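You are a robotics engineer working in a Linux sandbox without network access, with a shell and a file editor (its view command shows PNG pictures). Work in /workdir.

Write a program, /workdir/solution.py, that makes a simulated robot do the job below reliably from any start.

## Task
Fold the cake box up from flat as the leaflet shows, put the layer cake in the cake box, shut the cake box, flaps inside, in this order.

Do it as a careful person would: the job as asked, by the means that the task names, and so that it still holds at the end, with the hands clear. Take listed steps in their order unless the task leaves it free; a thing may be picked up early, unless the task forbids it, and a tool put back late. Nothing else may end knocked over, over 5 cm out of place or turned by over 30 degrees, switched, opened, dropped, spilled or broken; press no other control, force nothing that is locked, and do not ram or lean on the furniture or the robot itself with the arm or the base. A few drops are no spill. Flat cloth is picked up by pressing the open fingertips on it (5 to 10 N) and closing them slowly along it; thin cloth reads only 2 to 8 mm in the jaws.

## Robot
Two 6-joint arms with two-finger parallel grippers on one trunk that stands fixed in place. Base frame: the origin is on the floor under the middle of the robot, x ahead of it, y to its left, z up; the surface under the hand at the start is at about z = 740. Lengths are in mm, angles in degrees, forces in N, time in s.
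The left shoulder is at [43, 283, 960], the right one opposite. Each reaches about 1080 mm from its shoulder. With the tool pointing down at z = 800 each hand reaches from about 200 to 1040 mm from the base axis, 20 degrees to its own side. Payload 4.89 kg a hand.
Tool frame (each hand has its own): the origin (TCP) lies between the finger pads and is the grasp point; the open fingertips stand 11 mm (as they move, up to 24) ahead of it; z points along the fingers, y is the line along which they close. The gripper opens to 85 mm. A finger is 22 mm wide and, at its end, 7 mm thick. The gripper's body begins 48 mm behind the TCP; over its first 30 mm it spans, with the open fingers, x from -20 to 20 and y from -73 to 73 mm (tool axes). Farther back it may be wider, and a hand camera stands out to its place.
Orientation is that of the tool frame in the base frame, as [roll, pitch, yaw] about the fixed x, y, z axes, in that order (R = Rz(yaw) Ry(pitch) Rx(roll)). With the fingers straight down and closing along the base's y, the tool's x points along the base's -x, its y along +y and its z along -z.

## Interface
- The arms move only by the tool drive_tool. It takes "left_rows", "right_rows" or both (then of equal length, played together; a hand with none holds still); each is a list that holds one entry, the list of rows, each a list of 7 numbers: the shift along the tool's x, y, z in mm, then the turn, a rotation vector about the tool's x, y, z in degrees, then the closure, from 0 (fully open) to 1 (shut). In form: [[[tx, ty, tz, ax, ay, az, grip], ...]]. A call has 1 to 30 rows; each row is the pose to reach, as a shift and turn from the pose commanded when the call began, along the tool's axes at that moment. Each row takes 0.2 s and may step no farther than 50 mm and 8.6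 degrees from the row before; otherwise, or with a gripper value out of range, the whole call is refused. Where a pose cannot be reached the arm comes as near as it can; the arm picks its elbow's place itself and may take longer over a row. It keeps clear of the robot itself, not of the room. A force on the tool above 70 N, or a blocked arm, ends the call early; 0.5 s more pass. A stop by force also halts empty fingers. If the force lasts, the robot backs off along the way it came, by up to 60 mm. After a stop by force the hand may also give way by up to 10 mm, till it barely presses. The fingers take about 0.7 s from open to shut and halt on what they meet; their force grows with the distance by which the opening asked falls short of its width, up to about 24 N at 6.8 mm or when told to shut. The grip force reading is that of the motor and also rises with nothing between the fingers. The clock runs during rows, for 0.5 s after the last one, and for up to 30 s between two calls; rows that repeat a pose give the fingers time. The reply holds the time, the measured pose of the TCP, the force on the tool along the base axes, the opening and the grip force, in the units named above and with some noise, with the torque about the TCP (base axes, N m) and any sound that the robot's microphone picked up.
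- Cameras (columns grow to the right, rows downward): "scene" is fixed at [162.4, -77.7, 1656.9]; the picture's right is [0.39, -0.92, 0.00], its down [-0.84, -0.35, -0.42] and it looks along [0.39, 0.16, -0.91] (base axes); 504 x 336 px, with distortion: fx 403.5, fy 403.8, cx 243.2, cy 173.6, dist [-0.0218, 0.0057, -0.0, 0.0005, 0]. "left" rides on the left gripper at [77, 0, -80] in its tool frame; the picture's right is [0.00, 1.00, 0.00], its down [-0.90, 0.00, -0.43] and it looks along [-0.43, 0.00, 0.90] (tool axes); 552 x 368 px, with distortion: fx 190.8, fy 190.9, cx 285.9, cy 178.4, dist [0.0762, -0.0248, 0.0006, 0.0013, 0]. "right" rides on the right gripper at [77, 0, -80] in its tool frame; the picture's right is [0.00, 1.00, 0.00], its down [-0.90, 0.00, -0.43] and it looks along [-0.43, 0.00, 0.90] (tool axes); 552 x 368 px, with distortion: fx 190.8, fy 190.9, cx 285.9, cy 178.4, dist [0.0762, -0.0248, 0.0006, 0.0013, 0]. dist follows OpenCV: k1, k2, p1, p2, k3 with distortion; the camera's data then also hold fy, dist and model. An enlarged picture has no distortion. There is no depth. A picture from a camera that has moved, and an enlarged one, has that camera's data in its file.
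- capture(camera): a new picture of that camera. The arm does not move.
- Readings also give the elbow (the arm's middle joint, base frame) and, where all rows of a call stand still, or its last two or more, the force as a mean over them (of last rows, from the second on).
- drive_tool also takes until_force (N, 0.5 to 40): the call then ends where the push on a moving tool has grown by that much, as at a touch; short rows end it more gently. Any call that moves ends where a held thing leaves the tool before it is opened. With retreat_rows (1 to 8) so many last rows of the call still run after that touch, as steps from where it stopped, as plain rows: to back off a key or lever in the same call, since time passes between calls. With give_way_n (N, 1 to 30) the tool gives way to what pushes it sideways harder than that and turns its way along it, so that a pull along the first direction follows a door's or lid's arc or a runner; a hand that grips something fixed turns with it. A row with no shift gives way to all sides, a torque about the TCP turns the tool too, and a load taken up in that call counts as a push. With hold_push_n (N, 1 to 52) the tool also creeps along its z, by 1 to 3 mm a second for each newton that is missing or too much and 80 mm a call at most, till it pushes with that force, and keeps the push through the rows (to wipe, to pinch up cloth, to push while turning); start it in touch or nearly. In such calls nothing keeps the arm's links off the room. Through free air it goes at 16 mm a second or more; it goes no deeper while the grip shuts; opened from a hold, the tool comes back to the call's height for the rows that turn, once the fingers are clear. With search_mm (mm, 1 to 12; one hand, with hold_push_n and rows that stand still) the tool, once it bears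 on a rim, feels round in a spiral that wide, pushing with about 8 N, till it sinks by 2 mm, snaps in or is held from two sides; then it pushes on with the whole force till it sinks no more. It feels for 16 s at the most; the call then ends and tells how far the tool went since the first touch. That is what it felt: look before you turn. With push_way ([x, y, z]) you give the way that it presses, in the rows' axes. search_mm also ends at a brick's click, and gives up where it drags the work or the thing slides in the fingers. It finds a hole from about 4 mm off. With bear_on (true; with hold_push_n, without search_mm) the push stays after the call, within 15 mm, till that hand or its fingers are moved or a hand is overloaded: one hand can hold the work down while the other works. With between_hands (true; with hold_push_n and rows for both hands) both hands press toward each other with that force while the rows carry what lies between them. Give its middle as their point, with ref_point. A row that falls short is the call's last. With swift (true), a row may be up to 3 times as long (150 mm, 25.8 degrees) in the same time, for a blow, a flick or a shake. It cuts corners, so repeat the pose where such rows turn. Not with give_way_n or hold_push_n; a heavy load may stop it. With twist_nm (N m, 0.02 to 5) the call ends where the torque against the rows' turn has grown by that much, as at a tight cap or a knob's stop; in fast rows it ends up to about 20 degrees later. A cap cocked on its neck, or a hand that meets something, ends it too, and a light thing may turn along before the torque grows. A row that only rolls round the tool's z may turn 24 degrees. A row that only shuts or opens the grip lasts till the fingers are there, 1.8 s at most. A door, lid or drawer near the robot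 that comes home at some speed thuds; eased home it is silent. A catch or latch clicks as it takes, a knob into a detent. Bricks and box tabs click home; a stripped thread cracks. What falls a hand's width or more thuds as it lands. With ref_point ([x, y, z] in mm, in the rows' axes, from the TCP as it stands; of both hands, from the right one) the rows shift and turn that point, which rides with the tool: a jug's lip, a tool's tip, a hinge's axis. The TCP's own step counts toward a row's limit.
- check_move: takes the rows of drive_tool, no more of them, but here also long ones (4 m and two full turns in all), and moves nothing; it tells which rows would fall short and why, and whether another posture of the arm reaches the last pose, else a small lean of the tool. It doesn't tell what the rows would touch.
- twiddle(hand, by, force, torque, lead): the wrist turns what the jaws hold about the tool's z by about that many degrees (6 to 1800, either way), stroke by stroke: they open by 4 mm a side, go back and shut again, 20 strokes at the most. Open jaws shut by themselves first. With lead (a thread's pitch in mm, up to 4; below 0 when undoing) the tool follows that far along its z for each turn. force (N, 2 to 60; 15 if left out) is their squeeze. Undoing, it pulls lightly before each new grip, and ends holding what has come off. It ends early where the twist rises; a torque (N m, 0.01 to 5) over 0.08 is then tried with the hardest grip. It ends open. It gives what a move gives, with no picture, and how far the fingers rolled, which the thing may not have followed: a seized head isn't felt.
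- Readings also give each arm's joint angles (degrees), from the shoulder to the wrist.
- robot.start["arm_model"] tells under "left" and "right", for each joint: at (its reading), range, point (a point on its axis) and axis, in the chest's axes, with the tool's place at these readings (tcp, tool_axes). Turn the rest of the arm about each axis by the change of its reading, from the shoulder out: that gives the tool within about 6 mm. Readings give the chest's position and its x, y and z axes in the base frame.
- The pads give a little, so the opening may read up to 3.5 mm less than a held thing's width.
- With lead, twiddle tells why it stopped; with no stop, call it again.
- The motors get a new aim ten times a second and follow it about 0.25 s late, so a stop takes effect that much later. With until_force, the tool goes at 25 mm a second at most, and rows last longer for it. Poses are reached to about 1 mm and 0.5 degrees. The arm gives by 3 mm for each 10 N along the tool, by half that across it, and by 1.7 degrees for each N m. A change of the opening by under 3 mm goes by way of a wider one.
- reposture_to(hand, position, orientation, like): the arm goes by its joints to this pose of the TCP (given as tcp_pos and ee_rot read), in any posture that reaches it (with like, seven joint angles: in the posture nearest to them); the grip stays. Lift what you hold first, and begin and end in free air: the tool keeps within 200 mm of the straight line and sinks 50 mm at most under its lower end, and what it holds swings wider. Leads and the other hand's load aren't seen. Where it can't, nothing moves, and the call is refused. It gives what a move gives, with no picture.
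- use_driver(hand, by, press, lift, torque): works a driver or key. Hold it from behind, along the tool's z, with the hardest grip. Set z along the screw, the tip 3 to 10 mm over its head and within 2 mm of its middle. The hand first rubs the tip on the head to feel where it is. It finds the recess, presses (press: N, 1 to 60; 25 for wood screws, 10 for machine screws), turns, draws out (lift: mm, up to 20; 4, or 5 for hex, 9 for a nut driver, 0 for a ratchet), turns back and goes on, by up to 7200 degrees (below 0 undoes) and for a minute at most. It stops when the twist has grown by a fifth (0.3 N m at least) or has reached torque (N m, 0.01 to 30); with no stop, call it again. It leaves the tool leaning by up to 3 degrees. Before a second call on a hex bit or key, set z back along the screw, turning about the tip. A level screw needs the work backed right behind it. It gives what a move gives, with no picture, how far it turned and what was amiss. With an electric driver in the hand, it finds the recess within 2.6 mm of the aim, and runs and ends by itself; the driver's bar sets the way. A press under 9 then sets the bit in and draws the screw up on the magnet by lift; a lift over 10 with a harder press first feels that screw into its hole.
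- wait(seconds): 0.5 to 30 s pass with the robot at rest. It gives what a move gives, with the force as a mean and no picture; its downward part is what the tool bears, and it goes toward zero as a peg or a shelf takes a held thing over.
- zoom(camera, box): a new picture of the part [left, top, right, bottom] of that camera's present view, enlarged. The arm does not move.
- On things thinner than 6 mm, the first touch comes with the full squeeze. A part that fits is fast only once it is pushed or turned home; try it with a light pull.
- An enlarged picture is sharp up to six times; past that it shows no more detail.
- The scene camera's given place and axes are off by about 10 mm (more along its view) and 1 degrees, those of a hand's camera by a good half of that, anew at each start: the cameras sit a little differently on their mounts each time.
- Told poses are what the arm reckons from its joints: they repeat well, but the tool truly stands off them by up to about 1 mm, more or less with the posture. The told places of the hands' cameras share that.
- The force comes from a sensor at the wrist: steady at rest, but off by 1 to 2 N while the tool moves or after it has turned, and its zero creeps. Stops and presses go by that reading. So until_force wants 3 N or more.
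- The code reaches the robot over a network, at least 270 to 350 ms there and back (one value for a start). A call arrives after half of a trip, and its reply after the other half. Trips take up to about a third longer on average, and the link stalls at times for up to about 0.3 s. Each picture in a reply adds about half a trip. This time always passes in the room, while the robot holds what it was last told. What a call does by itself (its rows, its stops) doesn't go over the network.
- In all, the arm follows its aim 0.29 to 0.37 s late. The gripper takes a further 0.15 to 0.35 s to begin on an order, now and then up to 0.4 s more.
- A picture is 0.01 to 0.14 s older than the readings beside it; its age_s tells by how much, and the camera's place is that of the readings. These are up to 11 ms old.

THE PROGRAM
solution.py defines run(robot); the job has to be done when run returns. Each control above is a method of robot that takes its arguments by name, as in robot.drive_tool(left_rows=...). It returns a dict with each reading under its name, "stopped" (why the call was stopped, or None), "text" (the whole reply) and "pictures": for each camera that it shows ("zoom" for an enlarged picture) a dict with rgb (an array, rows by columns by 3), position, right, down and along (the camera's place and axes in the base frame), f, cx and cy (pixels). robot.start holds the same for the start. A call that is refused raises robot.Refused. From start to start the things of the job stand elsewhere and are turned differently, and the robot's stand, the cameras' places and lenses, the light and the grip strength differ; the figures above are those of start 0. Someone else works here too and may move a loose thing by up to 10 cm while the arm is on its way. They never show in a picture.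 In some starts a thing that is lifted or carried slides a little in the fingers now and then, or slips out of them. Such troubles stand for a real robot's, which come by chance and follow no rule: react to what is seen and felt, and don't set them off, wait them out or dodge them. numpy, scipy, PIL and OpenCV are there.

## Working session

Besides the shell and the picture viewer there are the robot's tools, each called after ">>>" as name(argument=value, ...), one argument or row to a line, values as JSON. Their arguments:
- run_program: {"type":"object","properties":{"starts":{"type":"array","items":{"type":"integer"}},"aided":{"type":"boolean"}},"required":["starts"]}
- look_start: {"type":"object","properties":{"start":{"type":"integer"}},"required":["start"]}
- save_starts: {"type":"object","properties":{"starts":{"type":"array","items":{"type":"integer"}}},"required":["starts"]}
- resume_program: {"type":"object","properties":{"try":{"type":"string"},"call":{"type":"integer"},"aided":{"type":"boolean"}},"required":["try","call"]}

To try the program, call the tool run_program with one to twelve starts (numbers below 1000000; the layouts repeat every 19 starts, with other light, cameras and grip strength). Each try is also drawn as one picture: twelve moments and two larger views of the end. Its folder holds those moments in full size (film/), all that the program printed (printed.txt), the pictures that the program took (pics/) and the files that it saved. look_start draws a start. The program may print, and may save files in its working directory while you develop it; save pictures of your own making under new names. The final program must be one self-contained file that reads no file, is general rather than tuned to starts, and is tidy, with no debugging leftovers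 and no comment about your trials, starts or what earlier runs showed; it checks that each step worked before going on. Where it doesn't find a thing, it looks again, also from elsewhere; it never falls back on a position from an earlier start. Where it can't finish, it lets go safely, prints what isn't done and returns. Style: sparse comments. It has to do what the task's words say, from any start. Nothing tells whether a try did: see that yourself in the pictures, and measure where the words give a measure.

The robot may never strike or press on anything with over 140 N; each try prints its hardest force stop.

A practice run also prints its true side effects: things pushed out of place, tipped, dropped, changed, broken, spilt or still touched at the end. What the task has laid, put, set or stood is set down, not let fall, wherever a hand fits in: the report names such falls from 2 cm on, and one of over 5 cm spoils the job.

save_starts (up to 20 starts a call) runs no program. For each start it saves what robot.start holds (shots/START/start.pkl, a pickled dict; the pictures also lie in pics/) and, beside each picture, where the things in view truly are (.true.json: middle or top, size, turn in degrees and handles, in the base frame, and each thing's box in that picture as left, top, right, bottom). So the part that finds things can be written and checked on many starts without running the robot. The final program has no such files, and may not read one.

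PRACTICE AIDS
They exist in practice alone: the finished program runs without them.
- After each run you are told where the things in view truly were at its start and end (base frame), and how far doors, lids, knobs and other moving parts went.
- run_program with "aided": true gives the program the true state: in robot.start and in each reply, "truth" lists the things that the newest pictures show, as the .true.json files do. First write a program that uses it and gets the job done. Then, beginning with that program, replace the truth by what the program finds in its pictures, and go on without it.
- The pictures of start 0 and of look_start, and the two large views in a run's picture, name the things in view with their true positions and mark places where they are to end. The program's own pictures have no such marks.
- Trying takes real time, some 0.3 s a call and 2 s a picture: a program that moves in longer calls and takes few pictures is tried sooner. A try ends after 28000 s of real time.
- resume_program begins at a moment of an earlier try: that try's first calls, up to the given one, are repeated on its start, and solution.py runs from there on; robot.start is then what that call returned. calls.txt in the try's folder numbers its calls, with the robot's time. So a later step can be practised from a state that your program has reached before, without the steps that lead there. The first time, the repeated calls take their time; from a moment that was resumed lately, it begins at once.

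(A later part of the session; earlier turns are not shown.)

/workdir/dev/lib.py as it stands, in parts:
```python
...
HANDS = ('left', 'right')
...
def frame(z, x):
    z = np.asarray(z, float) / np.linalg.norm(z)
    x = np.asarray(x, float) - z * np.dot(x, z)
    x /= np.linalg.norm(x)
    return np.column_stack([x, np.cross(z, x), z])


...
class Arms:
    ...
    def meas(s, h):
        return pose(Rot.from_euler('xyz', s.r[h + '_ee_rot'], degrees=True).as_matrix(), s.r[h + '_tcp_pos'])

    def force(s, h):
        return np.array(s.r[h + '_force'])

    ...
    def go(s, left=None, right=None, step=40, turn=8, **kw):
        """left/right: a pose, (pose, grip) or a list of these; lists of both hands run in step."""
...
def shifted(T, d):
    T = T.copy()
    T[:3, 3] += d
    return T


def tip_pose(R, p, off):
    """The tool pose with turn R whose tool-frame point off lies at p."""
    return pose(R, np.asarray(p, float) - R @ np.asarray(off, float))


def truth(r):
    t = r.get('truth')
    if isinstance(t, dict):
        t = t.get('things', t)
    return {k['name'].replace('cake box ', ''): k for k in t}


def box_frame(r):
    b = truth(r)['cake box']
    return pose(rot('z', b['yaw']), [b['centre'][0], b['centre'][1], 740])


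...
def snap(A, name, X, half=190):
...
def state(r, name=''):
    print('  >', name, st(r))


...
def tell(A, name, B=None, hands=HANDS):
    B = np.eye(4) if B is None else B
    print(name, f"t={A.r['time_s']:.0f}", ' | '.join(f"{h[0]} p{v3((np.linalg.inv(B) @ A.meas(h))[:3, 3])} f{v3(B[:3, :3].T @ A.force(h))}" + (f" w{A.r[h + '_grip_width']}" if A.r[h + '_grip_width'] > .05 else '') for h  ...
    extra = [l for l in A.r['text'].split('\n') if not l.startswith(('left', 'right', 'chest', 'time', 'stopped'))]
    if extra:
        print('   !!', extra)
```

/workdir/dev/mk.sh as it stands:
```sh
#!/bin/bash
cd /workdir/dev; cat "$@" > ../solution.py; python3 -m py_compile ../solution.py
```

>>> run_program(
  starts=[3],
  aided=true,
)

```text
start 3: the program ran to its end; ended at 39 s after 25 calls; force stops 0; side effects: cake box is still touched; picture: runs/007_start3/film.png
truly, at the start (base frame, mm): cake box middle [410.0, 207.0, 741.0], turned -73.0 degrees; layer cake middle [479.0, -180.0, 767.0], turned 59.0 degrees; cake box inside top [411.0, 207.0, 742.0], turned -73.0 degrees; cake board middle [479.0, -180.0, 746.0], turned 55.0 degrees; box leaflet middle [778.0, 289.0, 873.0], turned -77.0 degrees; cake box left lid wing middle [514.0, 346.0, 741.0], turned to 0.0 degrees (shut 90.0, open 0.0); cake box lid flap middle [602.0, 266.0, 741.0], turned to 0.0 degrees (shut 90.0, open 0.0); cake box right lid wing middle [574.0, 150.0, 741.0], turned to 0.0 degrees (shut 90.0, open 0.0); cake box lid middle [541.0, 247.0, 741.0], turned to 0.0 degrees (shut 90.0, open 0.0); cake box right side middle [443.0, 100.0, 741.0], turned to -0.0 degrees (shut 90.0, open 0.0)
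truly, at the end (base frame, mm): cake box middle [410.0, 208.0, 741.0], turned -73.0 degrees; layer cake middle [479.0, -180.0, 767.0], turned 59.0 degrees; cake box inside top [411.0, 209.0, 742.0], turned -73.0 degrees; cake box left side middle [377.0, 316.0, 741.0], turned to 0.0 degrees (shut 90.0, open 0.0); cake box right side middle [443.0, 101.0, 741.0], turned to 0.1 degrees (shut 90.0, open 0.0); cake box back wall middle [478.0, 229.0, 741.0], turned to 0.1 degrees (shut 90.0, open 0.0); cake box front wall middle [343.0, 188.0, 741.0], turned to 0.0 degrees (shut 90.0, open 0.0); cake box left front ear middle [307.0, 293.0, 741.0], turned to 0.0 degrees (shut 90.0, open 0.0); cake box right front ear middle [372.0, 80.0, 741.0], turned to -0.0 degrees (shut 90.0, open 0.0); cake box wall top middle [320.0, 181.0, 741.0], turned to -0.0 degrees (shut 90.0, open 0.0); cake box inner wall middle [298.0, 174.0, 741.0], turned to -0.0 degrees (shut 90.0, open 0.0); cake box lid middle [542.0, 249.0, 741.0], turned to -0.0 degrees (shut 90.0, open 0.0); cake box right lid wing middle [575.0, 151.0, 741.0], turned to 0.0 degrees (shut 90.0, open 0.0); cake box left lid wing middle [514.0, 348.0, 741.0], turned to -0.0 degrees (shut 90.0, open 0.0); cake box lid flap middle [602.0, 267.0, 741.0], turned to -0.0 degrees (shut 90.0, open 0.0); cake board middle [479.0, -180.0, 746.0], turned 55.0 degrees
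truly, parts that move: cake box left lid wing turns from 90 (shut) to 0 (open) degrees: 0 at the start, 0 to 0 on the way, -0 at the end; cake box lid flap turns from 90 (shut) to 0 (open) degrees: 0 at the start, 0 to 0 on the way, -0 at the end; cake box right lid wing turns from 90 (shut) to 0 (open) degrees: 0 at the start, 0 to 0 on the way, 0 at the end; cake box lid turns from 90 (shut) to 0 (open) degrees: 0 at the start, 0 to 0 on the way, -0 at the end; cake box right side turns from 90 (shut) to 0 (open) degrees: -0 at the start, -0 to 0.1 on the way, 0.1 at the end; cake box left side turns from 90 (shut) to 0 (open) degrees: -0 at the start, -0.1 to -0 on the way, 0 at the end; cake box left front ear turns from 90 (shut) to 0 (open) degrees: -0 at the start, -0 to -0 on the way, 0 at the end; cake box back wall turns from 90 (shut) to 0 (open) degrees: 0 at the start, 0 to 0.1 on the way, 0.1 at the end
  > s0 box 410,207,741 y-73 t0 
  > s0 box 410,207,741 y-73 t0 
z2 t=10 l p[-144.0 -0.6 26.2] f[0.1 0.7 -0.5] box 410,208,741 y-73 t0 
z1 t=11 l p[-143.7 0.2 25.1] f[0.1 0.7 -1.0] box 410,208,741 y-73 t0 
z0 t=13 l p[-143.9 -0.0 24.3] f[0.1 0.9 -1.0] box 410,208,741 y-73 t0 
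z-0.5 t=14 l p[-143.9 -0.0 24.0] f[-0.2 0.5 1.0] box 410,208,741 y-73 t0 
z-1 t=16 l p[-143.9 -0.0 24.0] f[-0.8 0.5 2.3] box 410,208,741 y-73 t0 
x-136 t=18 l p[-141.8 -0.3 23.9] f[-2.2 1.1 1.8] box 410,208,741 y-73 t0 
x-134 t=19 l p[-140.3 -0.6 24.0] f[-2.2 0.7 2.1] box 410,208,741 y-73 t0 
x-133 t=21 l p[-138.7 0.2 24.1] f[-2.1 1.2 2.0] box 410,208,741 y-73 t0 
x-132 t=22 l p[-138.4 0.2 24.0] f[-2.5 0.6 1.9] box 410,208,741 y-73 t0 
x-131 t=24 l p[-137.4 0.2 24.8] f[-3.2 0.1 4.2] box 410,208,741 y-73 t0 
x-130 t=25 l p[-137.2 0.2 24.8] f[-4.1 0.2 5.0] box 410,208,741 y-73 t0 
a2 t=27 l p[-136.6 -0.1 25.8] f[-2.0 1.2 1.1] box 410,208,741 y-73 t0 
a5 t=28 l p[-136.7 -0.4 26.9] f[0.1 0.9 -1.4] box 410,208,741 y-73 t0 
a10 t=30 l p[-135.5 -0.5 30.3] f[0.3 0.5 -1.1] box 410,208,741 y-73 t0 
a20 t=32 l p[-134.2 -0.4 37.4] f[-0.4 0.4 -1.6] box 410,208,741 y-73 t0 
a30 t=34 l p[-130.8 -0.3 43.6] f[-0.6 0.3 -1.4] box 410,208,741 y-73 t0 
a40 t=36 l p[-127.1 -0.4 49.1] f[-0.3 0.4 -1.3] box 410,208,741 y-73 t0 
  > s1 box 410,208,741 y-73 t0 
rel t=38 l p[-150.9 -0.1 43.9] f[0.4 0.1 -1.1] | r p[42.9 0.8 27.3] f[-0.5 -1.5 15.6] box 410,208,741 y-73 t0 
  > s2 box 410,208,741 y-73 t0
```

```bash
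cd /workdir/dev; cat > e2.py <<'E'

def run(robot):
    A = Arms(robot)
    B = box_frame(robot.start); Bi=np.linalg.inv(B)
    def P(p, z, x, off=(0,0,23.8)):
        return B @ tip_pose(frame(z, x), p, off)
    snap(A,'s0',B[:3,3])
    hold=lambda z: P([60,0,z],[-.25,0,-1],[1,0,0],(11,0,23.8))
    H=['left']
    A.go(left=(P([-140,0,100],[0,0,-1],[0,-1,0]),1), right=(hold(100),1))
    A.go(left=P([-140,0,30],[0,0,-1],[0,-1,0]), right=hold(6))
    snap(A,'s0',B[:3,3])
    A.go(right=[A.cmd['right']]*5, hold_push_n=20, bear_on=True)
    t=lambda a:[np.tan(np.radians(a)),0,-1]
    V=[('inner2',t(3),[0,-1,0],(0,21,21.5),.5),('inner8',t(8),[0,-1,0],(0,21,21.5),.5),('back5',t(5),[0,-1,0],(0,-7,23.8),1),('x0',t(0),[-1,0,0],(-11,0,23.8),1),('x-5',t(-5),[-1,0,0],(-11,0,23.8),1),('corner',t(-5),[-1,-1,0],(-10,-6,23.8),1)]
    for nm,dn,xx,off,g in V:
        L=lambda x,z: P([x,0,z],dn,xx,off)
        ex=(Bi@box_frame(A.r))[0,3]-133
        A.go(left=(L(ex-6,30),g)); A.go(left=L(ex-6,4))
        z=3
        while z>-4:
            A.go(left=L(ex-6,z))
            if A.force('left')[2]>1: break
            z-=.7
        out=[]
        for x in (-3,-1,0,1,2,3):
            A.go(left=[L(ex+x,z)]*2); q=(Bi@A.meas('left')@[*off,1]); f=B[:3,:3].T@A.force('left')
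            out.append(f'{q[0]-ex:.1f},{q[2]:.1f} f{f[0]:.1f},{f[2]:.1f}')
        print(nm,z,' | '.join(out))
        r=39
        def arc(a,rr): return L(ex+42-rr*np.cos(np.radians(a)), z+rr*np.sin(np.radians(a)))
        for a in (3,6,12):
            A.go(left=[arc(a,r)]*2,step=3); tell(A,f'  a{a}',B,H)
        A.go(left=[L(ex-8,10),L(ex-8,30)])
        if truth(A.r)['left side']['now']>.5:
            A.go(left=[L(ex+8,30),L(ex+8,0),L(ex+8,30)],step=10); state(A.r)
E
./mk.sh lib.py e2.py
```

```text
(no output)
```

>>> run_program(
  starts=[3],
  aided=true,
)

```text
start 3: the program ran to its end; ended at 132 s after 96 calls; force stops 0; side effects: cake box is still touched; picture: runs/008_start3/film.png
truly, at the start (base frame, mm): cake box middle [410.0, 207.0, 741.0], turned -73.0 degrees; layer cake middle [479.0, -180.0, 767.0], turned 59.0 degrees; cake box inside top [411.0, 207.0, 742.0], turned -73.0 degrees; cake board middle [479.0, -180.0, 746.0], turned 55.0 degrees; box leaflet middle [778.0, 289.0, 873.0], turned -77.0 degrees; cake box left lid wing middle [514.0, 346.0, 741.0], turned to 0.0 degrees (shut 90.0, open 0.0); cake box lid flap middle [602.0, 266.0, 741.0], turned to 0.0 degrees (shut 90.0, open 0.0); cake box right lid wing middle [574.0, 150.0, 741.0], turned to 0.0 degrees (shut 90.0, open 0.0); cake box lid middle [541.0, 247.0, 741.0], turned to 0.0 degrees (shut 90.0, open 0.0); cake box right side middle [443.0, 100.0, 741.0], turned to -0.0 degrees (shut 90.0, open 0.0)
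truly, at the end (base frame, mm): cake box middle [410.0, 210.0, 741.0], turned -73.0 degrees; layer cake middle [479.0, -180.0, 767.0], turned 59.0 degrees; cake box inside top [411.0, 210.0, 742.0], turned -73.0 degrees; cake box right side middle [443.0, 103.0, 741.0], turned to 0.1 degrees (shut 90.0, open 0.0); cake box left side middle [377.0, 317.0, 741.0], turned to 0.0 degrees (shut 90.0, open 0.0); cake box back wall middle [478.0, 231.0, 741.0], turned to 0.1 degrees (shut 90.0, open 0.0); cake box front wall middle [343.0, 189.0, 741.0], turned to -0.0 degrees (shut 90.0, open 0.0); cake box left front ear middle [307.0, 295.0, 741.0], turned to 0.0 degrees (shut 90.0, open 0.0); cake box right front ear middle [372.0, 81.0, 741.0], turned to 0.0 degrees (shut 90.0, open 0.0); cake box wall top middle [320.0, 182.0, 741.0], turned to -0.0 degrees (shut 90.0, open 0.0); cake box inner wall middle [298.0, 176.0, 741.0], turned to -0.0 degrees (shut 90.0, open 0.0); cake box lid middle [542.0, 250.0, 741.0], turned to -0.1 degrees (shut 90.0, open 0.0); cake box right lid wing middle [575.0, 153.0, 741.0], turned to 0.0 degrees (shut 90.0, open 0.0); cake box left lid wing middle [514.0, 349.0, 741.0], turned to -0.0 degrees (shut 90.0, open 0.0); cake box lid flap middle [602.0, 269.0, 741.0], turned to -0.0 degrees (shut 90.0, open 0.0); cake board middle [479.0, -180.0, 746.0], turned 55.0 degrees
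truly, parts that move: cake box left lid wing turns from 90 (shut) to 0 (open) degrees: 0 at the start, 0 to 0 on the way, -0 at the end; cake box lid flap turns from 90 (shut) to 0 (open) degrees: 0 at the start, 0 to 0 on the way, -0 at the end; cake box right lid wing turns from 90 (shut) to 0 (open) degrees: 0 at the start, 0 to 0 on the way, 0 at the end; cake box lid turns from 90 (shut) to 0 (open) degrees: 0 at the start, -0.1 to 0 on the way, -0.1 at the end; cake box right side turns from 90 (shut) to 0 (open) degrees: -0 at the start, -0 to 0.1 on the way, 0.1 at the end; cake box left side turns from 90 (shut) to 0 (open) degrees: -0 at the start, -0.1 to -0 on the way, 0 at the end; cake box left front ear turns from 90 (shut) to 0 (open) degrees: -0 at the start, -0 to 0.1 on the way, 0 at the end; cake box back wall turns from 90 (shut) to 0 (open) degrees: 0 at the start, 0 to 0.1 on the way, 0.1 at the end
  > s0 box 410,207,741 y-73 t0 
  > s0 box 410,207,741 y-73 t0 
inner2 0.19999999999999996 -2.9,1.0 f-1.5,2.2 | -1.4,0.9 f-2.3,2.9 | -0.5,0.9 f-2.2,2.5 | 0.4,0.8 f-2.4,1.8 | 1.6,1.7 f-3.4,5.5 | 1.6,1.7 f-3.1,5.3
  a3 t=26 l p[-111.2 -0.7 25.0] f[-0.2 -0.9 1.4] w42.5 box 410,209,741 y-73 t0 
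  a6 t=28 l p[-110.9 -0.4 26.4] f[-0.2 0.8 -1.1] w42.5 box 410,209,741 y-73 t0 
  a12 t=29 l p[-109.7 0.1 30.5] f[0.6 0.7 -0.5] w42.5 box 410,209,741 y-73 t0 
inner8 0.19999999999999996 -2.8,1.2 f-1.0,1.9 | -1.4,1.4 f-1.6,2.3 | -0.4,1.3 f-1.8,2.7 | 0.7,1.2 f-1.7,2.7 | 1.7,1.4 f-1.7,2.4 | 2.8,2.2 f-2.5,7.0
  a3 t=48 l p[-113.4 0.1 27.1] f[-0.7 1.1 0.9] w42.5 box 410,209,741 y-73 t0 
  a6 t=50 l p[-113.4 -0.4 28.2] f[0.1 0.5 -0.9] w42.5 box 410,209,741 y-73 t0 
  a12 t=52 l p[-113.3 -0.6 32.4] f[-0.0 0.6 -0.4] w42.5 box 410,209,741 y-73 t0 
back5 0.19999999999999996 -3.5,1.1 f-2.1,2.6 | -1.6,1.2 f-2.7,2.6 | -0.2,1.0 f-2.1,2.9 | 0.2,1.1 f-2.6,2.8 | 1.4,0.9 f-1.7,2.8 | 2.4,1.3 f-2.1,4.7
  a3 t=71 l p[-141.5 -0.4 25.1] f[0.4 1.1 2.0] box 410,209,741 y-73 t0 
  a6 t=72 l p[-141.2 -0.3 27.2] f[0.4 1.1 -0.4] box 410,209,741 y-73 t0 
  a12 t=74 l p[-140.1 -0.5 30.7] f[0.2 0.1 -0.5] box 410,209,741 y-73 t0 
x0 3 -2.8,2.9 f0.7,3.4 | -0.7,2.8 f1.0,3.3 | 0.3,3.0 f0.6,3.1 | 0.3,3.0 f0.8,3.1 | 2.4,2.4 f0.5,3.4 | 3.3,2.6 f1.0,2.6
  a3 t=90 l p[-142.4 -0.2 28.4] f[0.7 -3.6 2.1] box 410,210,741 y-73 t0 
  a6 t=92 l p[-142.4 -0.3 30.5] f[0.9 -3.7 2.2] box 410,210,741 y-73 t0 
  a12 t=93 l p[-142.6 -0.4 34.3] f[0.6 -2.8 2.6] box 410,210,741 y-73 t0 
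x-5 3 -3.3,3.0 f1.0,1.6 | -1.3,3.1 f0.5,2.8 | 0.1,2.1 f0.4,2.4 | 1.2,2.5 f0.3,3.1 | 2.2,2.7 f0.7,2.9 | 2.8,2.7 f0.6,2.9
  a3 t=108 l p[-141.6 -0.3 29.5] f[0.4 -2.9 3.2] box 410,210,741 y-73 t0 
  a6 t=109 l p[-141.5 -0.5 31.7] f[0.7 -4.0 3.1] box 410,210,741 y-73 t0 
  a12 t=111 l p[-140.4 -0.0 35.5] f[0.2 -3.9 2.4] box 410,210,741 y-73 t0 
corner 2.3 -2.4,2.2 f0.4,0.3 | -0.9,2.2 f0.4,1.2 | 0.3,2.7 f0.1,1.5 | 1.0,2.0 f-0.1,0.8 | 2.3,2.0 f0.8,0.9 | 3.3,2.4 f0.2,0.7
  a3 t=127 l p[-141.8 -2.9 29.2] f[0.5 -1.6 0.4] box 410,210,741 y-73 t0 
  a6 t=128 l p[-141.8 -3.1 30.6] f[0.1 -2.3 0.6] box 410,210,741 y-73 t0 
  a12 t=130 l p[-140.8 -2.9 35.1] f[0.2 -1.5 0.3] box 410,210,741 y-73 t0
```

```bash
cd /workdir/dev; cat > e2.py <<'E'

def run(robot):
    A = Arms(robot)
    B = box_frame(robot.start); Bi=np.linalg.inv(B)
    def P(p, z, x, off=(0,0,23.8)):
        return B @ tip_pose(frame(z, x), p, off)
    snap(A,'s0',B[:3,3])
    hold=lambda z: P([60,0,z],[0,0,-1],[1,0,0],(0,0,23.8))
    H=['left']
    A.go(left=(P([-140,0,100],[0,0,-1],[0,-1,0]),1), right=(hold(100),1))
    A.go(left=P([-140,0,30],[0,0,-1],[0,-1,0]), right=hold(6))
    snap(A,'s0',B[:3,3])
    A.go(right=[A.cmd['right']]*5, hold_push_n=20, bear_on=True)
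    t=lambda a:[np.tan(np.radians(a)),0,-1]
    V=[('back0',t(0),[0,-1,0],(0,-7,23.8),1),('x0',t(0),[-1,0,0],(-11,0,23.8),1),('x-10',t(-10),[-1,0,0],(-11,0,23.8),1)]
    for nm,dn,xx,off,g in V:
        L=lambda x,z: P([x,0,z],dn,xx,off)
        ex=(Bi@box_frame(A.r))[0,3]-133
        A.go(left=(L(ex-4,30),g)); A.go(left=[L(ex-4,4)]*4)
        f0=A.force('left')
        z=2
        while z>-4:
            A.go(left=[L(ex-4,z)]*3)
            if (A.force('left')-f0)[2]>.8: break
            z-=.4
        out=[]
        for x in np.arange(-1.5,4,.33):
            A.go(left=[L(ex+x,z)]*3); q=(Bi@A.meas('left')@[*off,1]); f=B[:3,:3].T@(A.force('left')-f0)
            out.append(f'{q[0]-ex:.1f},{q[2]:.1f} f{f[0]:.1f},{f[2]:.1f}')
        print(nm,z,' | '.join(out))
        A.go(left=[L(ex+4.5,z+3)]*2,step=.5); tell(A,'up',B,H)
        A.go(left=[L(ex-8,10),L(ex-8,30)])
        if truth(A.r)['left side']['now']>.5:
            A.go(left=[L(ex+8,30),L(ex+8,0),L(ex+8,30)],step=10); state(A.r)
E
./mk.sh lib.py e2.py
```

```text
(no output)
```

>>> run_program(
  starts=[3],
  aided=true,
)

```text
start 3: the program ran to its end; ended at 143 s after 88 calls; force stops 0; side effects: cake box is still touched; picture: runs/009_start3/film.png
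truly, at the start (base frame, mm): cake box middle [410.0, 207.0, 741.0], turned -73.0 degrees; layer cake middle [479.0, -180.0, 767.0], turned 59.0 degrees; cake box inside top [411.0, 207.0, 742.0], turned -73.0 degrees; cake board middle [479.0, -180.0, 746.0], turned 55.0 degrees; box leaflet middle [778.0, 289.0, 873.0], turned -77.0 degrees; cake box left lid wing middle [514.0, 346.0, 741.0], turned to 0.0 degrees (shut 90.0, open 0.0); cake box lid flap middle [602.0, 266.0, 741.0], turned to 0.0 degrees (shut 90.0, open 0.0); cake box right lid wing middle [574.0, 150.0, 741.0], turned to 0.0 degrees (shut 90.0, open 0.0); cake box lid middle [541.0, 247.0, 741.0], turned to 0.0 degrees (shut 90.0, open 0.0); cake box right side middle [443.0, 100.0, 741.0], turned to -0.0 degrees (shut 90.0, open 0.0)
truly, at the end (base frame, mm): cake box middle [411.0, 207.0, 741.0], turned -73.0 degrees; cake box inside top [413.0, 207.0, 742.0], turned -73.0 degrees; cake box right side middle [444.0, 100.0, 741.0], turned to 0.1 degrees (shut 90.0, open 0.0); cake box left side middle [379.0, 314.0, 741.0], turned to 0.5 degrees (shut 90.0, open 0.0); cake box right front ear middle [373.0, 78.0, 741.0], turned to 0.0 degrees (shut 90.0, open 0.0); cake box back wall middle [479.0, 228.0, 741.0], turned to 0.1 degrees (shut 90.0, open 0.0); cake box front wall middle [344.0, 186.0, 741.0], turned to -0.0 degrees (shut 90.0, open 0.0); cake box left front ear middle [308.0, 292.0, 741.0], turned to -0.0 degrees (shut 90.0, open 0.0); cake box wall top middle [321.0, 179.0, 741.0], turned to -0.0 degrees (shut 90.0, open 0.0); cake box inner wall middle [299.0, 173.0, 741.0], turned to -0.0 degrees (shut 90.0, open 0.0); cake box right lid wing middle [576.0, 150.0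, 741.0], turned to 0.0 degrees (shut 90.0, open 0.0); cake box lid middle [543.0, 247.0, 741.0], turned to -0.1 degrees (shut 90.0, open 0.0); cake box left lid wing middle [516.0, 346.0, 741.0], turned to -0.0 degrees (shut 90.0, open 0.0); cake box lid flap middle [603.0, 266.0, 741.0], turned to -0.0 degrees (shut 90.0, open 0.0); cake board middle [479.0, -180.0, 746.0], turned 55.0 degrees; box leaflet middle [778.0, 289.0, 873.0], turned -77.0 degrees
truly, parts that move: cake box left lid wing turns from 90 (shut) to 0 (open) degrees: 0 at the start, 0 to 0 on the way, -0 at the end; cake box lid flap turns from 90 (shut) to 0 (open) degrees: 0 at the start, 0 to 0 on the way, -0 at the end; cake box right lid wing turns from 90 (shut) to 0 (open) degrees: 0 at the start, 0 to 0 on the way, 0 at the end; cake box lid turns from 90 (shut) to 0 (open) degrees: 0 at the start, -0.1 to 0 on the way, -0.1 at the end; cake box right side turns from 90 (shut) to 0 (open) degrees: -0 at the start, -0 to 0.1 on the way, 0.1 at the end; cake box left side turns from 90 (shut) to 0 (open) degrees: -0 at the start, -0.1 to 4.6 on the way, 0.5 at the end; cake box left front ear turns from 90 (shut) to 0 (open) degrees: -0 at the start, -0 to -0 on the way, -0 at the end; cake box right front ear turns from 90 (shut) to 0 (open) degrees: -0 at the start, -0 to -0 on the way, 0 at the end
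  > s0 box 410,207,741 y-73 t0 
  > s0 box 410,207,741 y-73 t0 
back0 1.1102230246251565e-16 -1.3,0.2 f0.3,-0.8 | -1.3,0.2 f0.4,-0.5 | -1.3,0.2 f0.8,-0.6 | 0.0,0.5 f0.7,-0.7 | 0.0,0.5 f0.5,-0.8 | 0.0,0.5 f0.7,-0.1 | 0.0,0.5 f0.6,-0.4 | 0.9,-0.2 f-0.6,1.7 | 0.9,-0.2 f-0.9,2.0 | 0.9,-0.2 f-0.4,1.8 | 1.4,0.7 f-1.1,1.8 | 1.4,0.7 f-1.1,2.1 | 1.4,0.8 f-1.2,2.4 | 2.0,1.1 f-1.9,4.2 | 2.0,1.1 f-1.8,4.7 | 2.3,1.2 f-1.7,4.4 | 2.8,1.5 f-1.9,4.0
up t=49 l p[-136.0 0.2 26.8] f[0.4 0.1 -1.1] box 411,208,741 y-73 t0 
x0 1.1102230246251565e-16 -2.2,-0.0 f-0.7,-0.4 | -2.3,0.1 f-0.3,0.0 | -2.3,-0.0 f-0.7,0.4 | -1.1,0.3 f-0.5,0.1 | -1.1,0.3 f-0.1,-0.1 | -1.1,0.3 f-0.1,-0.3 | -0.1,0.3 f-1.0,-0.7 | -0.1,0.4 f-0.4,-0.5 | -0.1,0.4 f-0.6,-0.7 | 0.3,0.4 f-2.9,-0.9 | 0.4,0.3 f-2.9,-1.2 | 0.4,0.3 f-3.0,-1.0 | 0.3,0.3 f-2.9,-1.1 | 0.4,0.2 f-5.2,-0.6 | 0.5,0.2 f-8.0,-0.7 | 0.5,0.2 f-7.8,-0.8 | 0.7,0.2 f-8.3,-0.9
up t=94 l p[-143.5 -0.5 27.2] f[-9.0 -4.1 3.0] box 411,207,741 y-73 t0 LS=5
  >  box 411,207,741 y-73 t0 LS=1
x-10 -0.3999999999999999 -3.0,0.2 f-2.2,3.0 | -3.0,0.2 f-2.2,3.1 | -2.2,0.2 f-2.0,3.1 | -1.5,0.1 f-1.8,3.3 | -1.5,0.1 f-2.0,3.3 | -1.5,0.1 f-1.5,3.4 | -0.6,0.1 f-2.8,-0.4 | -0.6,0.1 f-2.7,-0.7 | -0.5,0.0 f-4.5,0.1 | -0.5,0.0 f-4.5,-0.4 | -0.4,0.1 f-4.1,-0.7 | -0.4,0.1 f-7.3,-0.1 | -0.3,0.1 f-7.5,-0.2 | -0.2,0.0 f-8.5,0.1 | -0.1,0.0 f-8.2,0.0 | -0.3,0.1 f-11.3,-0.5 | -0.1,0.1 f-10.6,-0.6
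up t=141 l p[-138.9 -0.3 27.7] f[-10.6 -4.9 2.7] box 411,207,741 y-73 t0 LS=4
```

```bash
cd /workdir/dev; cat > e4.py <<'E'

def run(robot):
    A = Arms(robot)
    B = box_frame(robot.start); Bi=np.linalg.inv(B)
    def P(p, z, x, off=(0,0,23.8)):
        return B @ tip_pose(frame(z, x), p, off)
    snap(A,'s0',B[:3,3])
    hold=lambda z: P([75,0,z],[-.2,0,-1],[1,0,0],(11,0,23.8))
    H=['left']
    L=lambda x,z: P([x,0,z],[0,0,-1],[-1,0,0],(-11,0,23.8))
    A.go(left=(L(-140,100),1), right=(hold(100),1))
    A.go(left=L(-138,5), right=hold(4))
    snap(A,'s0',B[:3,3])
    A.go(right=[A.cmd['right']]*5, hold_push_n=15, bear_on=True)
    A.go(left=[L(-138,-.5)]*2)
    A.go(left=L(-131,-.5),step=2); tell(A,'edge',B,H)
    def arc(a,rr,t=0): 
        c,s=np.cos(np.radians(a)),np.sin(np.radians(a))
        return L(-91-rr*c-t*s, rr*s-t*c)
    for a in (10,20,30): 
        A.go(left=[arc(a-5,40.5),arc(a,40.5)],step=2); tell(A,f'a{a}',B,H)
    A.go(left=L(-140,15),step=5); tell(A,'rel',B,H)
    def now(): return truth(A.r)['left side']['now']
    for top in (45,60,90,110,130,150):
        a0=now()
        z=max(42*np.sin(np.radians(a0))-6,0)
        way=[L(-140,z)]
        for a in np.arange(a0,top+.1,(top-a0)/8):
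            if a<90: way.append(L(-91-42*np.cos(np.radians(a))-.8*np.sin(np.radians(a)),max(42*np.sin(np.radians(a))-6,0)))
            else: way.append(arc(a,36,.8))
        A.go(left=way+[way[-1]]*2,step=8); tell(A,f'top{top}',B,H)
        A.go(left=way[::-1],step=20); tell(A,'   rel',B,H)
        A.r=robot.wait(seconds=10); tell(A,'   10s',B,H)
        snap(A,f's{top}',B[:3,3])
    A.r=robot.wait(seconds=30); tell(A,'   30s',B,H)
E
./mk.sh lib.py e4.py
```

```text
(no output)
```

>>> run_program(
  starts=[3],
  aided=true,
)

```text
start 3: the program ran to its end; ended at 158 s after 36 calls; force stops 0; side effects: cake box is still touched; picture: runs/010_start3/film.png
truly, at the start (base frame, mm): cake box middle [410.0, 207.0, 741.0], turned -73.0 degrees; layer cake middle [479.0, -180.0, 767.0], turned 59.0 degrees; cake box inside top [411.0, 207.0, 742.0], turned -73.0 degrees; cake board middle [479.0, -180.0, 746.0], turned 55.0 degrees; box leaflet middle [778.0, 289.0, 873.0], turned -77.0 degrees; cake box left lid wing middle [514.0, 346.0, 741.0], turned to 0.0 degrees (shut 90.0, open 0.0); cake box lid flap middle [602.0, 266.0, 741.0], turned to 0.0 degrees (shut 90.0, open 0.0); cake box right lid wing middle [574.0, 150.0, 741.0], turned to 0.0 degrees (shut 90.0, open 0.0); cake box lid middle [541.0, 247.0, 741.0], turned to 0.0 degrees (shut 90.0, open 0.0); cake box right side middle [443.0, 100.0, 741.0], turned to -0.0 degrees (shut 90.0, open 0.0)
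truly, at the end (base frame, mm): cake box middle [410.0, 208.0, 741.0], turned -73.0 degrees; layer cake middle [479.0, -180.0, 767.0], turned 59.0 degrees; cake box inside top [411.0, 209.0, 742.0], turned -73.0 degrees; cake box right side middle [443.0, 101.0, 741.0], turned to 0.1 degrees (shut 90.0, open 0.0); cake box left side middle [383.0, 299.0, 762.0], turned to 79.8 degrees (shut 90.0, open 0.0); cake box right front ear middle [372.0, 80.0, 741.0], turned to -0.0 degrees (shut 90.0, open 0.0); cake box left front ear middle [311.0, 283.0, 760.0], turned to -12.0 degrees (shut 90.0, open 0.0); cake box back wall middle [478.0, 229.0, 741.0], turned to 0.1 degrees (shut 90.0, open 0.0); cake box front wall middle [343.0, 188.0, 741.0], turned to -0.0 degrees (shut 90.0, open 0.0); cake box wall top middle [320.0, 181.0, 741.0], turned to -0.0 degrees (shut 90.0, open 0.0); cake box inner wall middle [298.0, 174.0, 741.0], turned to -0.0 degrees (shut 90.0, open 0.0); cake box right lid wing middle [574.0, 151.0, 741.0], turned to 0.0 degrees (shut 90.0, open 0.0); cake box lid middle [542.0, 248.0, 741.0], turned to -0.1 degrees (shut 90.0, open 0.0); cake box left lid wing middle [515.0, 347.0, 741.0], turned to -0.0 degrees (shut 90.0, open 0.0); cake box lid flap middle [602.0, 267.0, 741.0], turned to -0.0 degrees (shut 90.0, open 0.0); cake board middle [479.0, -180.0, 746.0], turned 55.0 degrees
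truly, parts that move: cake box left lid wing turns from 90 (shut) to 0 (open) degrees: 0 at the start, 0 to 0 on the way, -0 at the end; cake box lid flap turns from 90 (shut) to 0 (open) degrees: 0 at the start, 0 to 0 on the way, -0 at the end; cake box right lid wing turns from 90 (shut) to 0 (open) degrees: 0 at the start, 0 to 0 on the way, 0 at the end; cake box lid turns from 90 (shut) to 0 (open) degrees: 0 at the start, -0.1 to 0 on the way, -0.1 at the end; cake box right side turns from 90 (shut) to 0 (open) degrees: -0 at the start, -0 to 0.1 on the way, 0.1 at the end; cake box left side turns from 90 (shut) to 0 (open) degrees: -0 at the start, -0 to 150.8 on the way, 79.8 at the end; cake box left front ear turns from 90 (shut) to 0 (open) degrees: -0 at the start, -28.3 to -0 on the way, -12 at the end; cake box right front ear turns from 90 (shut) to 0 (open) degrees: -0 at the start, -0 to -0 on the way, -0 at the end
  > s0 box 410,207,741 y-73 t0 
  > s0 box 410,207,741 y-73 t0 
edge t=11 l p[-143.9 -0.4 23.8] f[-6.8 -2.6 5.9] box 410,207,741 y-73 t0 
a10 t=13 l p[-143.4 -0.3 29.7] f[-5.3 -4.4 2.2] box 410,207,741 y-73 t0 LS=8
a20 t=15 l p[-141.8 -0.5 37.2] f[-4.9 -4.4 3.0] box 410,207,741 y-73 t0 LS=18
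a30 t=17 l p[-138.6 0.0 44.4] f[-5.6 -3.1 3.9] box 410,207,741 y-73 t0 LS=29
rel t=18 l p[-151.0 -0.1 38.8] f[1.1 -3.5 3.1] box 410,207,741 y-73 t0 LS=9
top45 t=22 l p[-132.9 -0.1 48.0] f[-4.1 -2.0 4.5] box 410,207,741 y-73 t0 LS=43
   rel t=25 l p[-150.7 -0.4 24.6] f[0.7 -2.4 2.0] box 410,208,741 y-73 t0 LS=14
   10s t=36 l p[-150.7 -0.5 24.6] f[0.5 -3.5 2.3] box 410,208,741 y-73 t0 LS=14
  > s45 box 410,208,741 y-73 t0 LS=14
top60 t=40 l p[-124.1 -0.0 54.3] f[-0.7 -3.6 3.5] box 410,208,741 y-73 t0 LS=60
   rel t=43 l p[-150.8 -0.3 28.4] f[1.4 -3.6 3.1] box 410,208,741 y-73 t0 LS=29
   10s t=54 l p[-150.7 -0.5 28.4] f[1.6 -3.7 2.8] box 410,208,741 y-73 t0 LS=29
  > s60 box 410,208,741 y-73 t0 LS=29
top90 t=58 l p[-103.1 -0.2 59.4] f[-0.4 -3.0 2.9] box 410,208,741 y-73 t0 LS=91
   rel t=61 l p[-150.3 -0.6 38.3] f[1.1 -3.4 2.7] box 410,208,741 y-73 t0 LS=46
   10s t=72 l p[-150.3 -0.7 38.3] f[1.0 -3.9 3.4] box 410,208,741 y-73 t0 LS=46
  > s90 box 410,208,741 y-73 t0 LS=46
top110 t=76 l p[-90.6 -0.5 57.7] f[-0.8 -3.3 2.3] box 410,208,741 y-73 t0 LS=112
   rel t=79 l p[-150.8 -0.1 48.1] f[1.1 -3.6 3.2] box 410,208,741 y-73 t0 LS=58
   10s t=90 l p[-150.7 -0.0 48.2] f[1.5 -3.1 2.9] box 410,208,741 y-73 t0 LS=58
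  > s110 box 410,208,741 y-73 t0 LS=58
top130 t=94 l p[-79.3 -0.3 52.4] f[-0.2 -2.8 3.0] box 410,208,741 y-73 t0 LS=132
   rel t=97 l p[-150.5 -0.5 53.0] f[0.7 -3.5 3.3] box 410,208,741 y-73 t0 LS=69
   10s t=108 l p[-150.4 -0.4 53.1] f[1.2 -3.4 3.0] box 410,208,741 y-73 t0 LS=69
  > s130 box 410,208,741 y-73 t0 LS=69
top150 t=113 l p[-72.0 -0.4 42.8] f[-2.9 -2.4 5.6] box 410,208,741 y-73 t0 LS=151 LE=-28
   rel t=116 l p[-150.7 -0.8 57.0] f[0.8 -3.1 3.1] box 410,208,741 y-73 t0 LS=80 LE=-12
   10s t=127 l p[-150.6 -0.7 57.1] f[1.5 -3.0 2.7] box 410,208,741 y-73 t0 LS=80 LE=-12
  > s150 box 410,208,741 y-73 t0 LS=80 LE=-12
   30s t=158 l p[-150.6 -0.7 57.1] f[1.2 -3.6 2.8] box 410,208,741 y-73 t0 LS=80 LE=-12
```

```bash
cd /workdir/dev; cat > man.py <<'E'

def sind(a):
    return np.sin(np.radians(a))


def cosd(a):
    return np.cos(np.radians(a))


def reach(w):
    """How far the fingertips stand ahead of the TCP at opening w."""
    return 23.8 + 57.15 * (np.sqrt(1 - (w / 114.3 - .106) ** 2) - .994)


def closure(w):
    return float(np.clip(1 - w / 85, 0, 1))


class Job:
    def __init__(s, robot):
        s.robot, s.A = robot, Arms(robot)
        s.B = box_frame(robot.start)

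    def locate(s):
        s.B = box_frame(s.A.r)

    def hand(s, k):
        return 'left' if k * s.B[1, 0] > 0 else 'right'

    def at(s, p, x, off, lean=(0, 0)):
        """Tool pose whose tool point off is at box point p; tool x about along x; the wrist leans toward lean (degrees)."""
        z = [-np.tan(np.radians(lean[0])), -np.tan(np.radians(lean[1])), -1]
        return s.B @ tip_pose(frame(z, x), p, off)

    def go(s, k, way, **kw):
        return s.A.go(**{s.hand(k): way}, **kw)

    def both(s, k, way, other, **kw):
        return s.A.go(**{s.hand(k): way, s.hand(-k): other}, **kw)

    def tell(s, name, k):
        tell(s.A, name, s.B, [s.hand(k)])

    def raised(s, k, z):
        T = s.A.cmd[s.hand(k)]
        return shifted(T, [0, 0, max(0, 740 + z - T[2, 3])])

    def holder(s, k, x, y, w, z):
        return s.at([k * x, y, z], [k, 0, 0], (11, 0, reach(w)), (20 * k, 0)), closure(w)

    def swap(s, k, start, x, y, w, z=75):
        """Hand k goes to the start of its stroke while the other hand takes up holding the card down."""
        T, g = start
        over = shifted(T, [0, 0, 740 + z + 24 - T[2, 3]])
        s.both(k, [s.raised(k, z + 24), (over, g), shifted(T, [0, 0, 8])], [s.raised(-k, z + 24), s.holder(-k, x, y, w, z), s.holder(-k, x, y, w, 4)])
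        s.go(-k, [s.A.cmd[s.hand(-k)]] * 4, hold_push_n=14, bear_on=True)

    def stroke(s, k, at, r, top, dwell=2, name=''):
        """at(d, z): pose with the finger's leading edge d outside of the crease at height z."""
        h = s.hand(k)
        s.go(k, [at(r + 5, -.3), at(r - 2, -.3), at(r - 2, -.3)], step=4)
        s.tell(name + ' edge', k)

        def arc(a):
            if a <= 45:
                return at((r - 1.5) * cosd(a), (r - 1.5) * sind(a))
            if a <= 90:
                return at(r * cosd(a) + .8 * sind(a) - 1.1 * (90 - a) / 45, r * sind(a) - 1 - 6 * (a - 45) / 45)
            return at((r - 7) * cosd(a) + .8 * sind(a), (r - 7) * sind(a) + .8 - .8 * cosd(a))
        s.go(k, [arc(a) for a in [3, 7, 13, 22, 33, 45, 60, 75, 90, *np.linspace(90, top, 5)[1:]]] + [arc(top)] * dwell)
        s.tell(name + ' top', k)
        s.go(k, [arc(a) for a in np.linspace(top, 60, 5)[1:]])
        s.tell(name + ' rest', k)

    def side_at(s, k):
        return lambda d, z: s.at([k * (91 + d), 0, z], [k, 0, 0], (-11, 0, 23.8))

    def ear(s, k, top=145):
        def at(a, z=12):
            e, m = np.array([-k * sind(a), -cosd(a)]), np.array([k * cosd(a), -sind(a)])
            d = max(abs(m) @ [11, 7], abs(m) @ [7, 13]) + .8
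            return s.at([*([k * 97, -47.4] + 33 * e + d * m), z], [k, 0, 0], (0, 0, 23.8))
        return at

    def fold_ear(s, k, top=145):
        at = s.ear(k)
        s.go(k, [at(-30)] + [at(a) for a in np.linspace(-10, top, 11)] + [at(top)] * 2, step=15)
        s.tell('ear top', k)
        s.go(k, [at(a) for a in np.linspace(top, 60, 5)[1:]])
        s.tell('ear rest', k)

    def front_at(s, k):
        v = 1 if s.B[0, 1] < 0 else -1
        return lambda y, z: s.at([k * 15, y, z], [0, v, 0], (11 * v, 0, 23.8), (5 * k * 0, 0))

    def raise_front(s, k):
        at = s.front_at(k)
        s.go(k, [at(-143, -.3), at(-135.5, -.3), at(-135.5, -.3)], step=4)
        s.tell('front edge', k)
        s.go(k, [at(-96.5 - 39.5 * cosd(a), 39.5 * sind(a)) for a in (3, 7, 13, 22, 33, 45)])
        s.tell('front 45', k)
        s.go(k, [at(-112, 38), at(-98, 44), at(-86, 44)], step=8)
        s.tell('front b', k)
        s.go(k, [at(-80, 25), at(-65, 25), at(-49, 30), at(-49, 30)], step=8)
        s.tell('front up', k)
        s.snap('f1')
        s.go(k, [at(-90, 25)], step=12)
        s.tell('front rest', k)

    def roll_at(s, k):
        def at(f, u, w=None, rho=31):
            d = lambda a: np.array([-cosd(a), sind(a)])
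            c = np.array([-49.5, .8]) + 42.2 * d(f) + 4.8 * d(f + u / 2) + (rho if f + u <= 180 else rho - 7) * d(f + u) + .8 * d(f + u - 90)
            face = c[0] - 7 if f + u <= 180 else c[0]
            w = face + 50.3 if w is None else w
            return s.at([k * 25, face - w / 2, c[1]], [k, 0, 0], (0, 0, reach(w))), closure(w)
        return at

    def roll(s, k):
        at = s.roll_at(k)
        T, g = at(35, 10, 60)
        s.go(k, [s.raised(k, 130), (shifted(T, [0, 0, 50]), g), T])
        s.go(k, [at(f, u, 60) for f, u in ((50, 20), (65, 25), (80, 30), (86, 45), (88, 60))], step=8)
        s.tell('roll 60', k)
        s.go(k, [at(f, u, 60) for f, u in ((88, 75), (88, 90), (88, 100), (88, 115))], step=8)
        s.tell('roll 115', k)
        s.snap('f2')
        s.go(k, [at(90, 118, 45), at(90, 120)], step=3)
        s.tell('roll 120', k)
        s.go(k, [at(90, u) for u in (130, 140, 150, 160)])
        s.tell('roll 160', k)
        s.snap('f3')
        T, g = at(90, 180)
        s.go(k, [at(90, 170), (T, g), (T, 1), (T, 1), (T, 1)])
        s.tell('roll 180', k)
        s.go(k, [(T, closure(20))] * 4)
        s.tell('open', k)
        s.go(k, [s.raised(k, 120)])
        s.tell('clear', k)
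        s.snap('f4')

    def snap(s, name):
        snap(s.A, name, s.B[:3, 3] + [0, 0, 20], 160)
E
cat > e5.py <<'E'

def run(robot):
    J = Job(robot); A = J.A
    k = -1 if J.hand(-1) == 'left' else 1
    J.snap('s0')
    J.swap(k, (J.side_at(k)(47, 0), 1), 55, 0, 56)
    J.stroke(k, J.side_at(k), 42, 140, name='side')
    J.swap(-k, (J.side_at(-k)(47, 0), 1), 55, 0, 56)
    J.stroke(-k, J.side_at(-k), 42, 140, dwell=30, name='side')
    J.go(-k, [J.side_at(-k)(35, 30), J.ear(-k)(-30)])
    J.fold_ear(-k)
    J.swap(k, (J.ear(k)(-30), 1), 50, 55, 50)
    J.fold_ear(k)
    J.snap('s1')
    at = J.front_at(k)
    J.go(k, [J.raised(k, 100), at(-143, 70), at(-143, 8)])
    J.raise_front(k)
    J.roll(k)
    for h in HANDS: robot.capture(camera=h)
E
./mk.sh lib.py man.py e5.py
```

```text
(no output)
```

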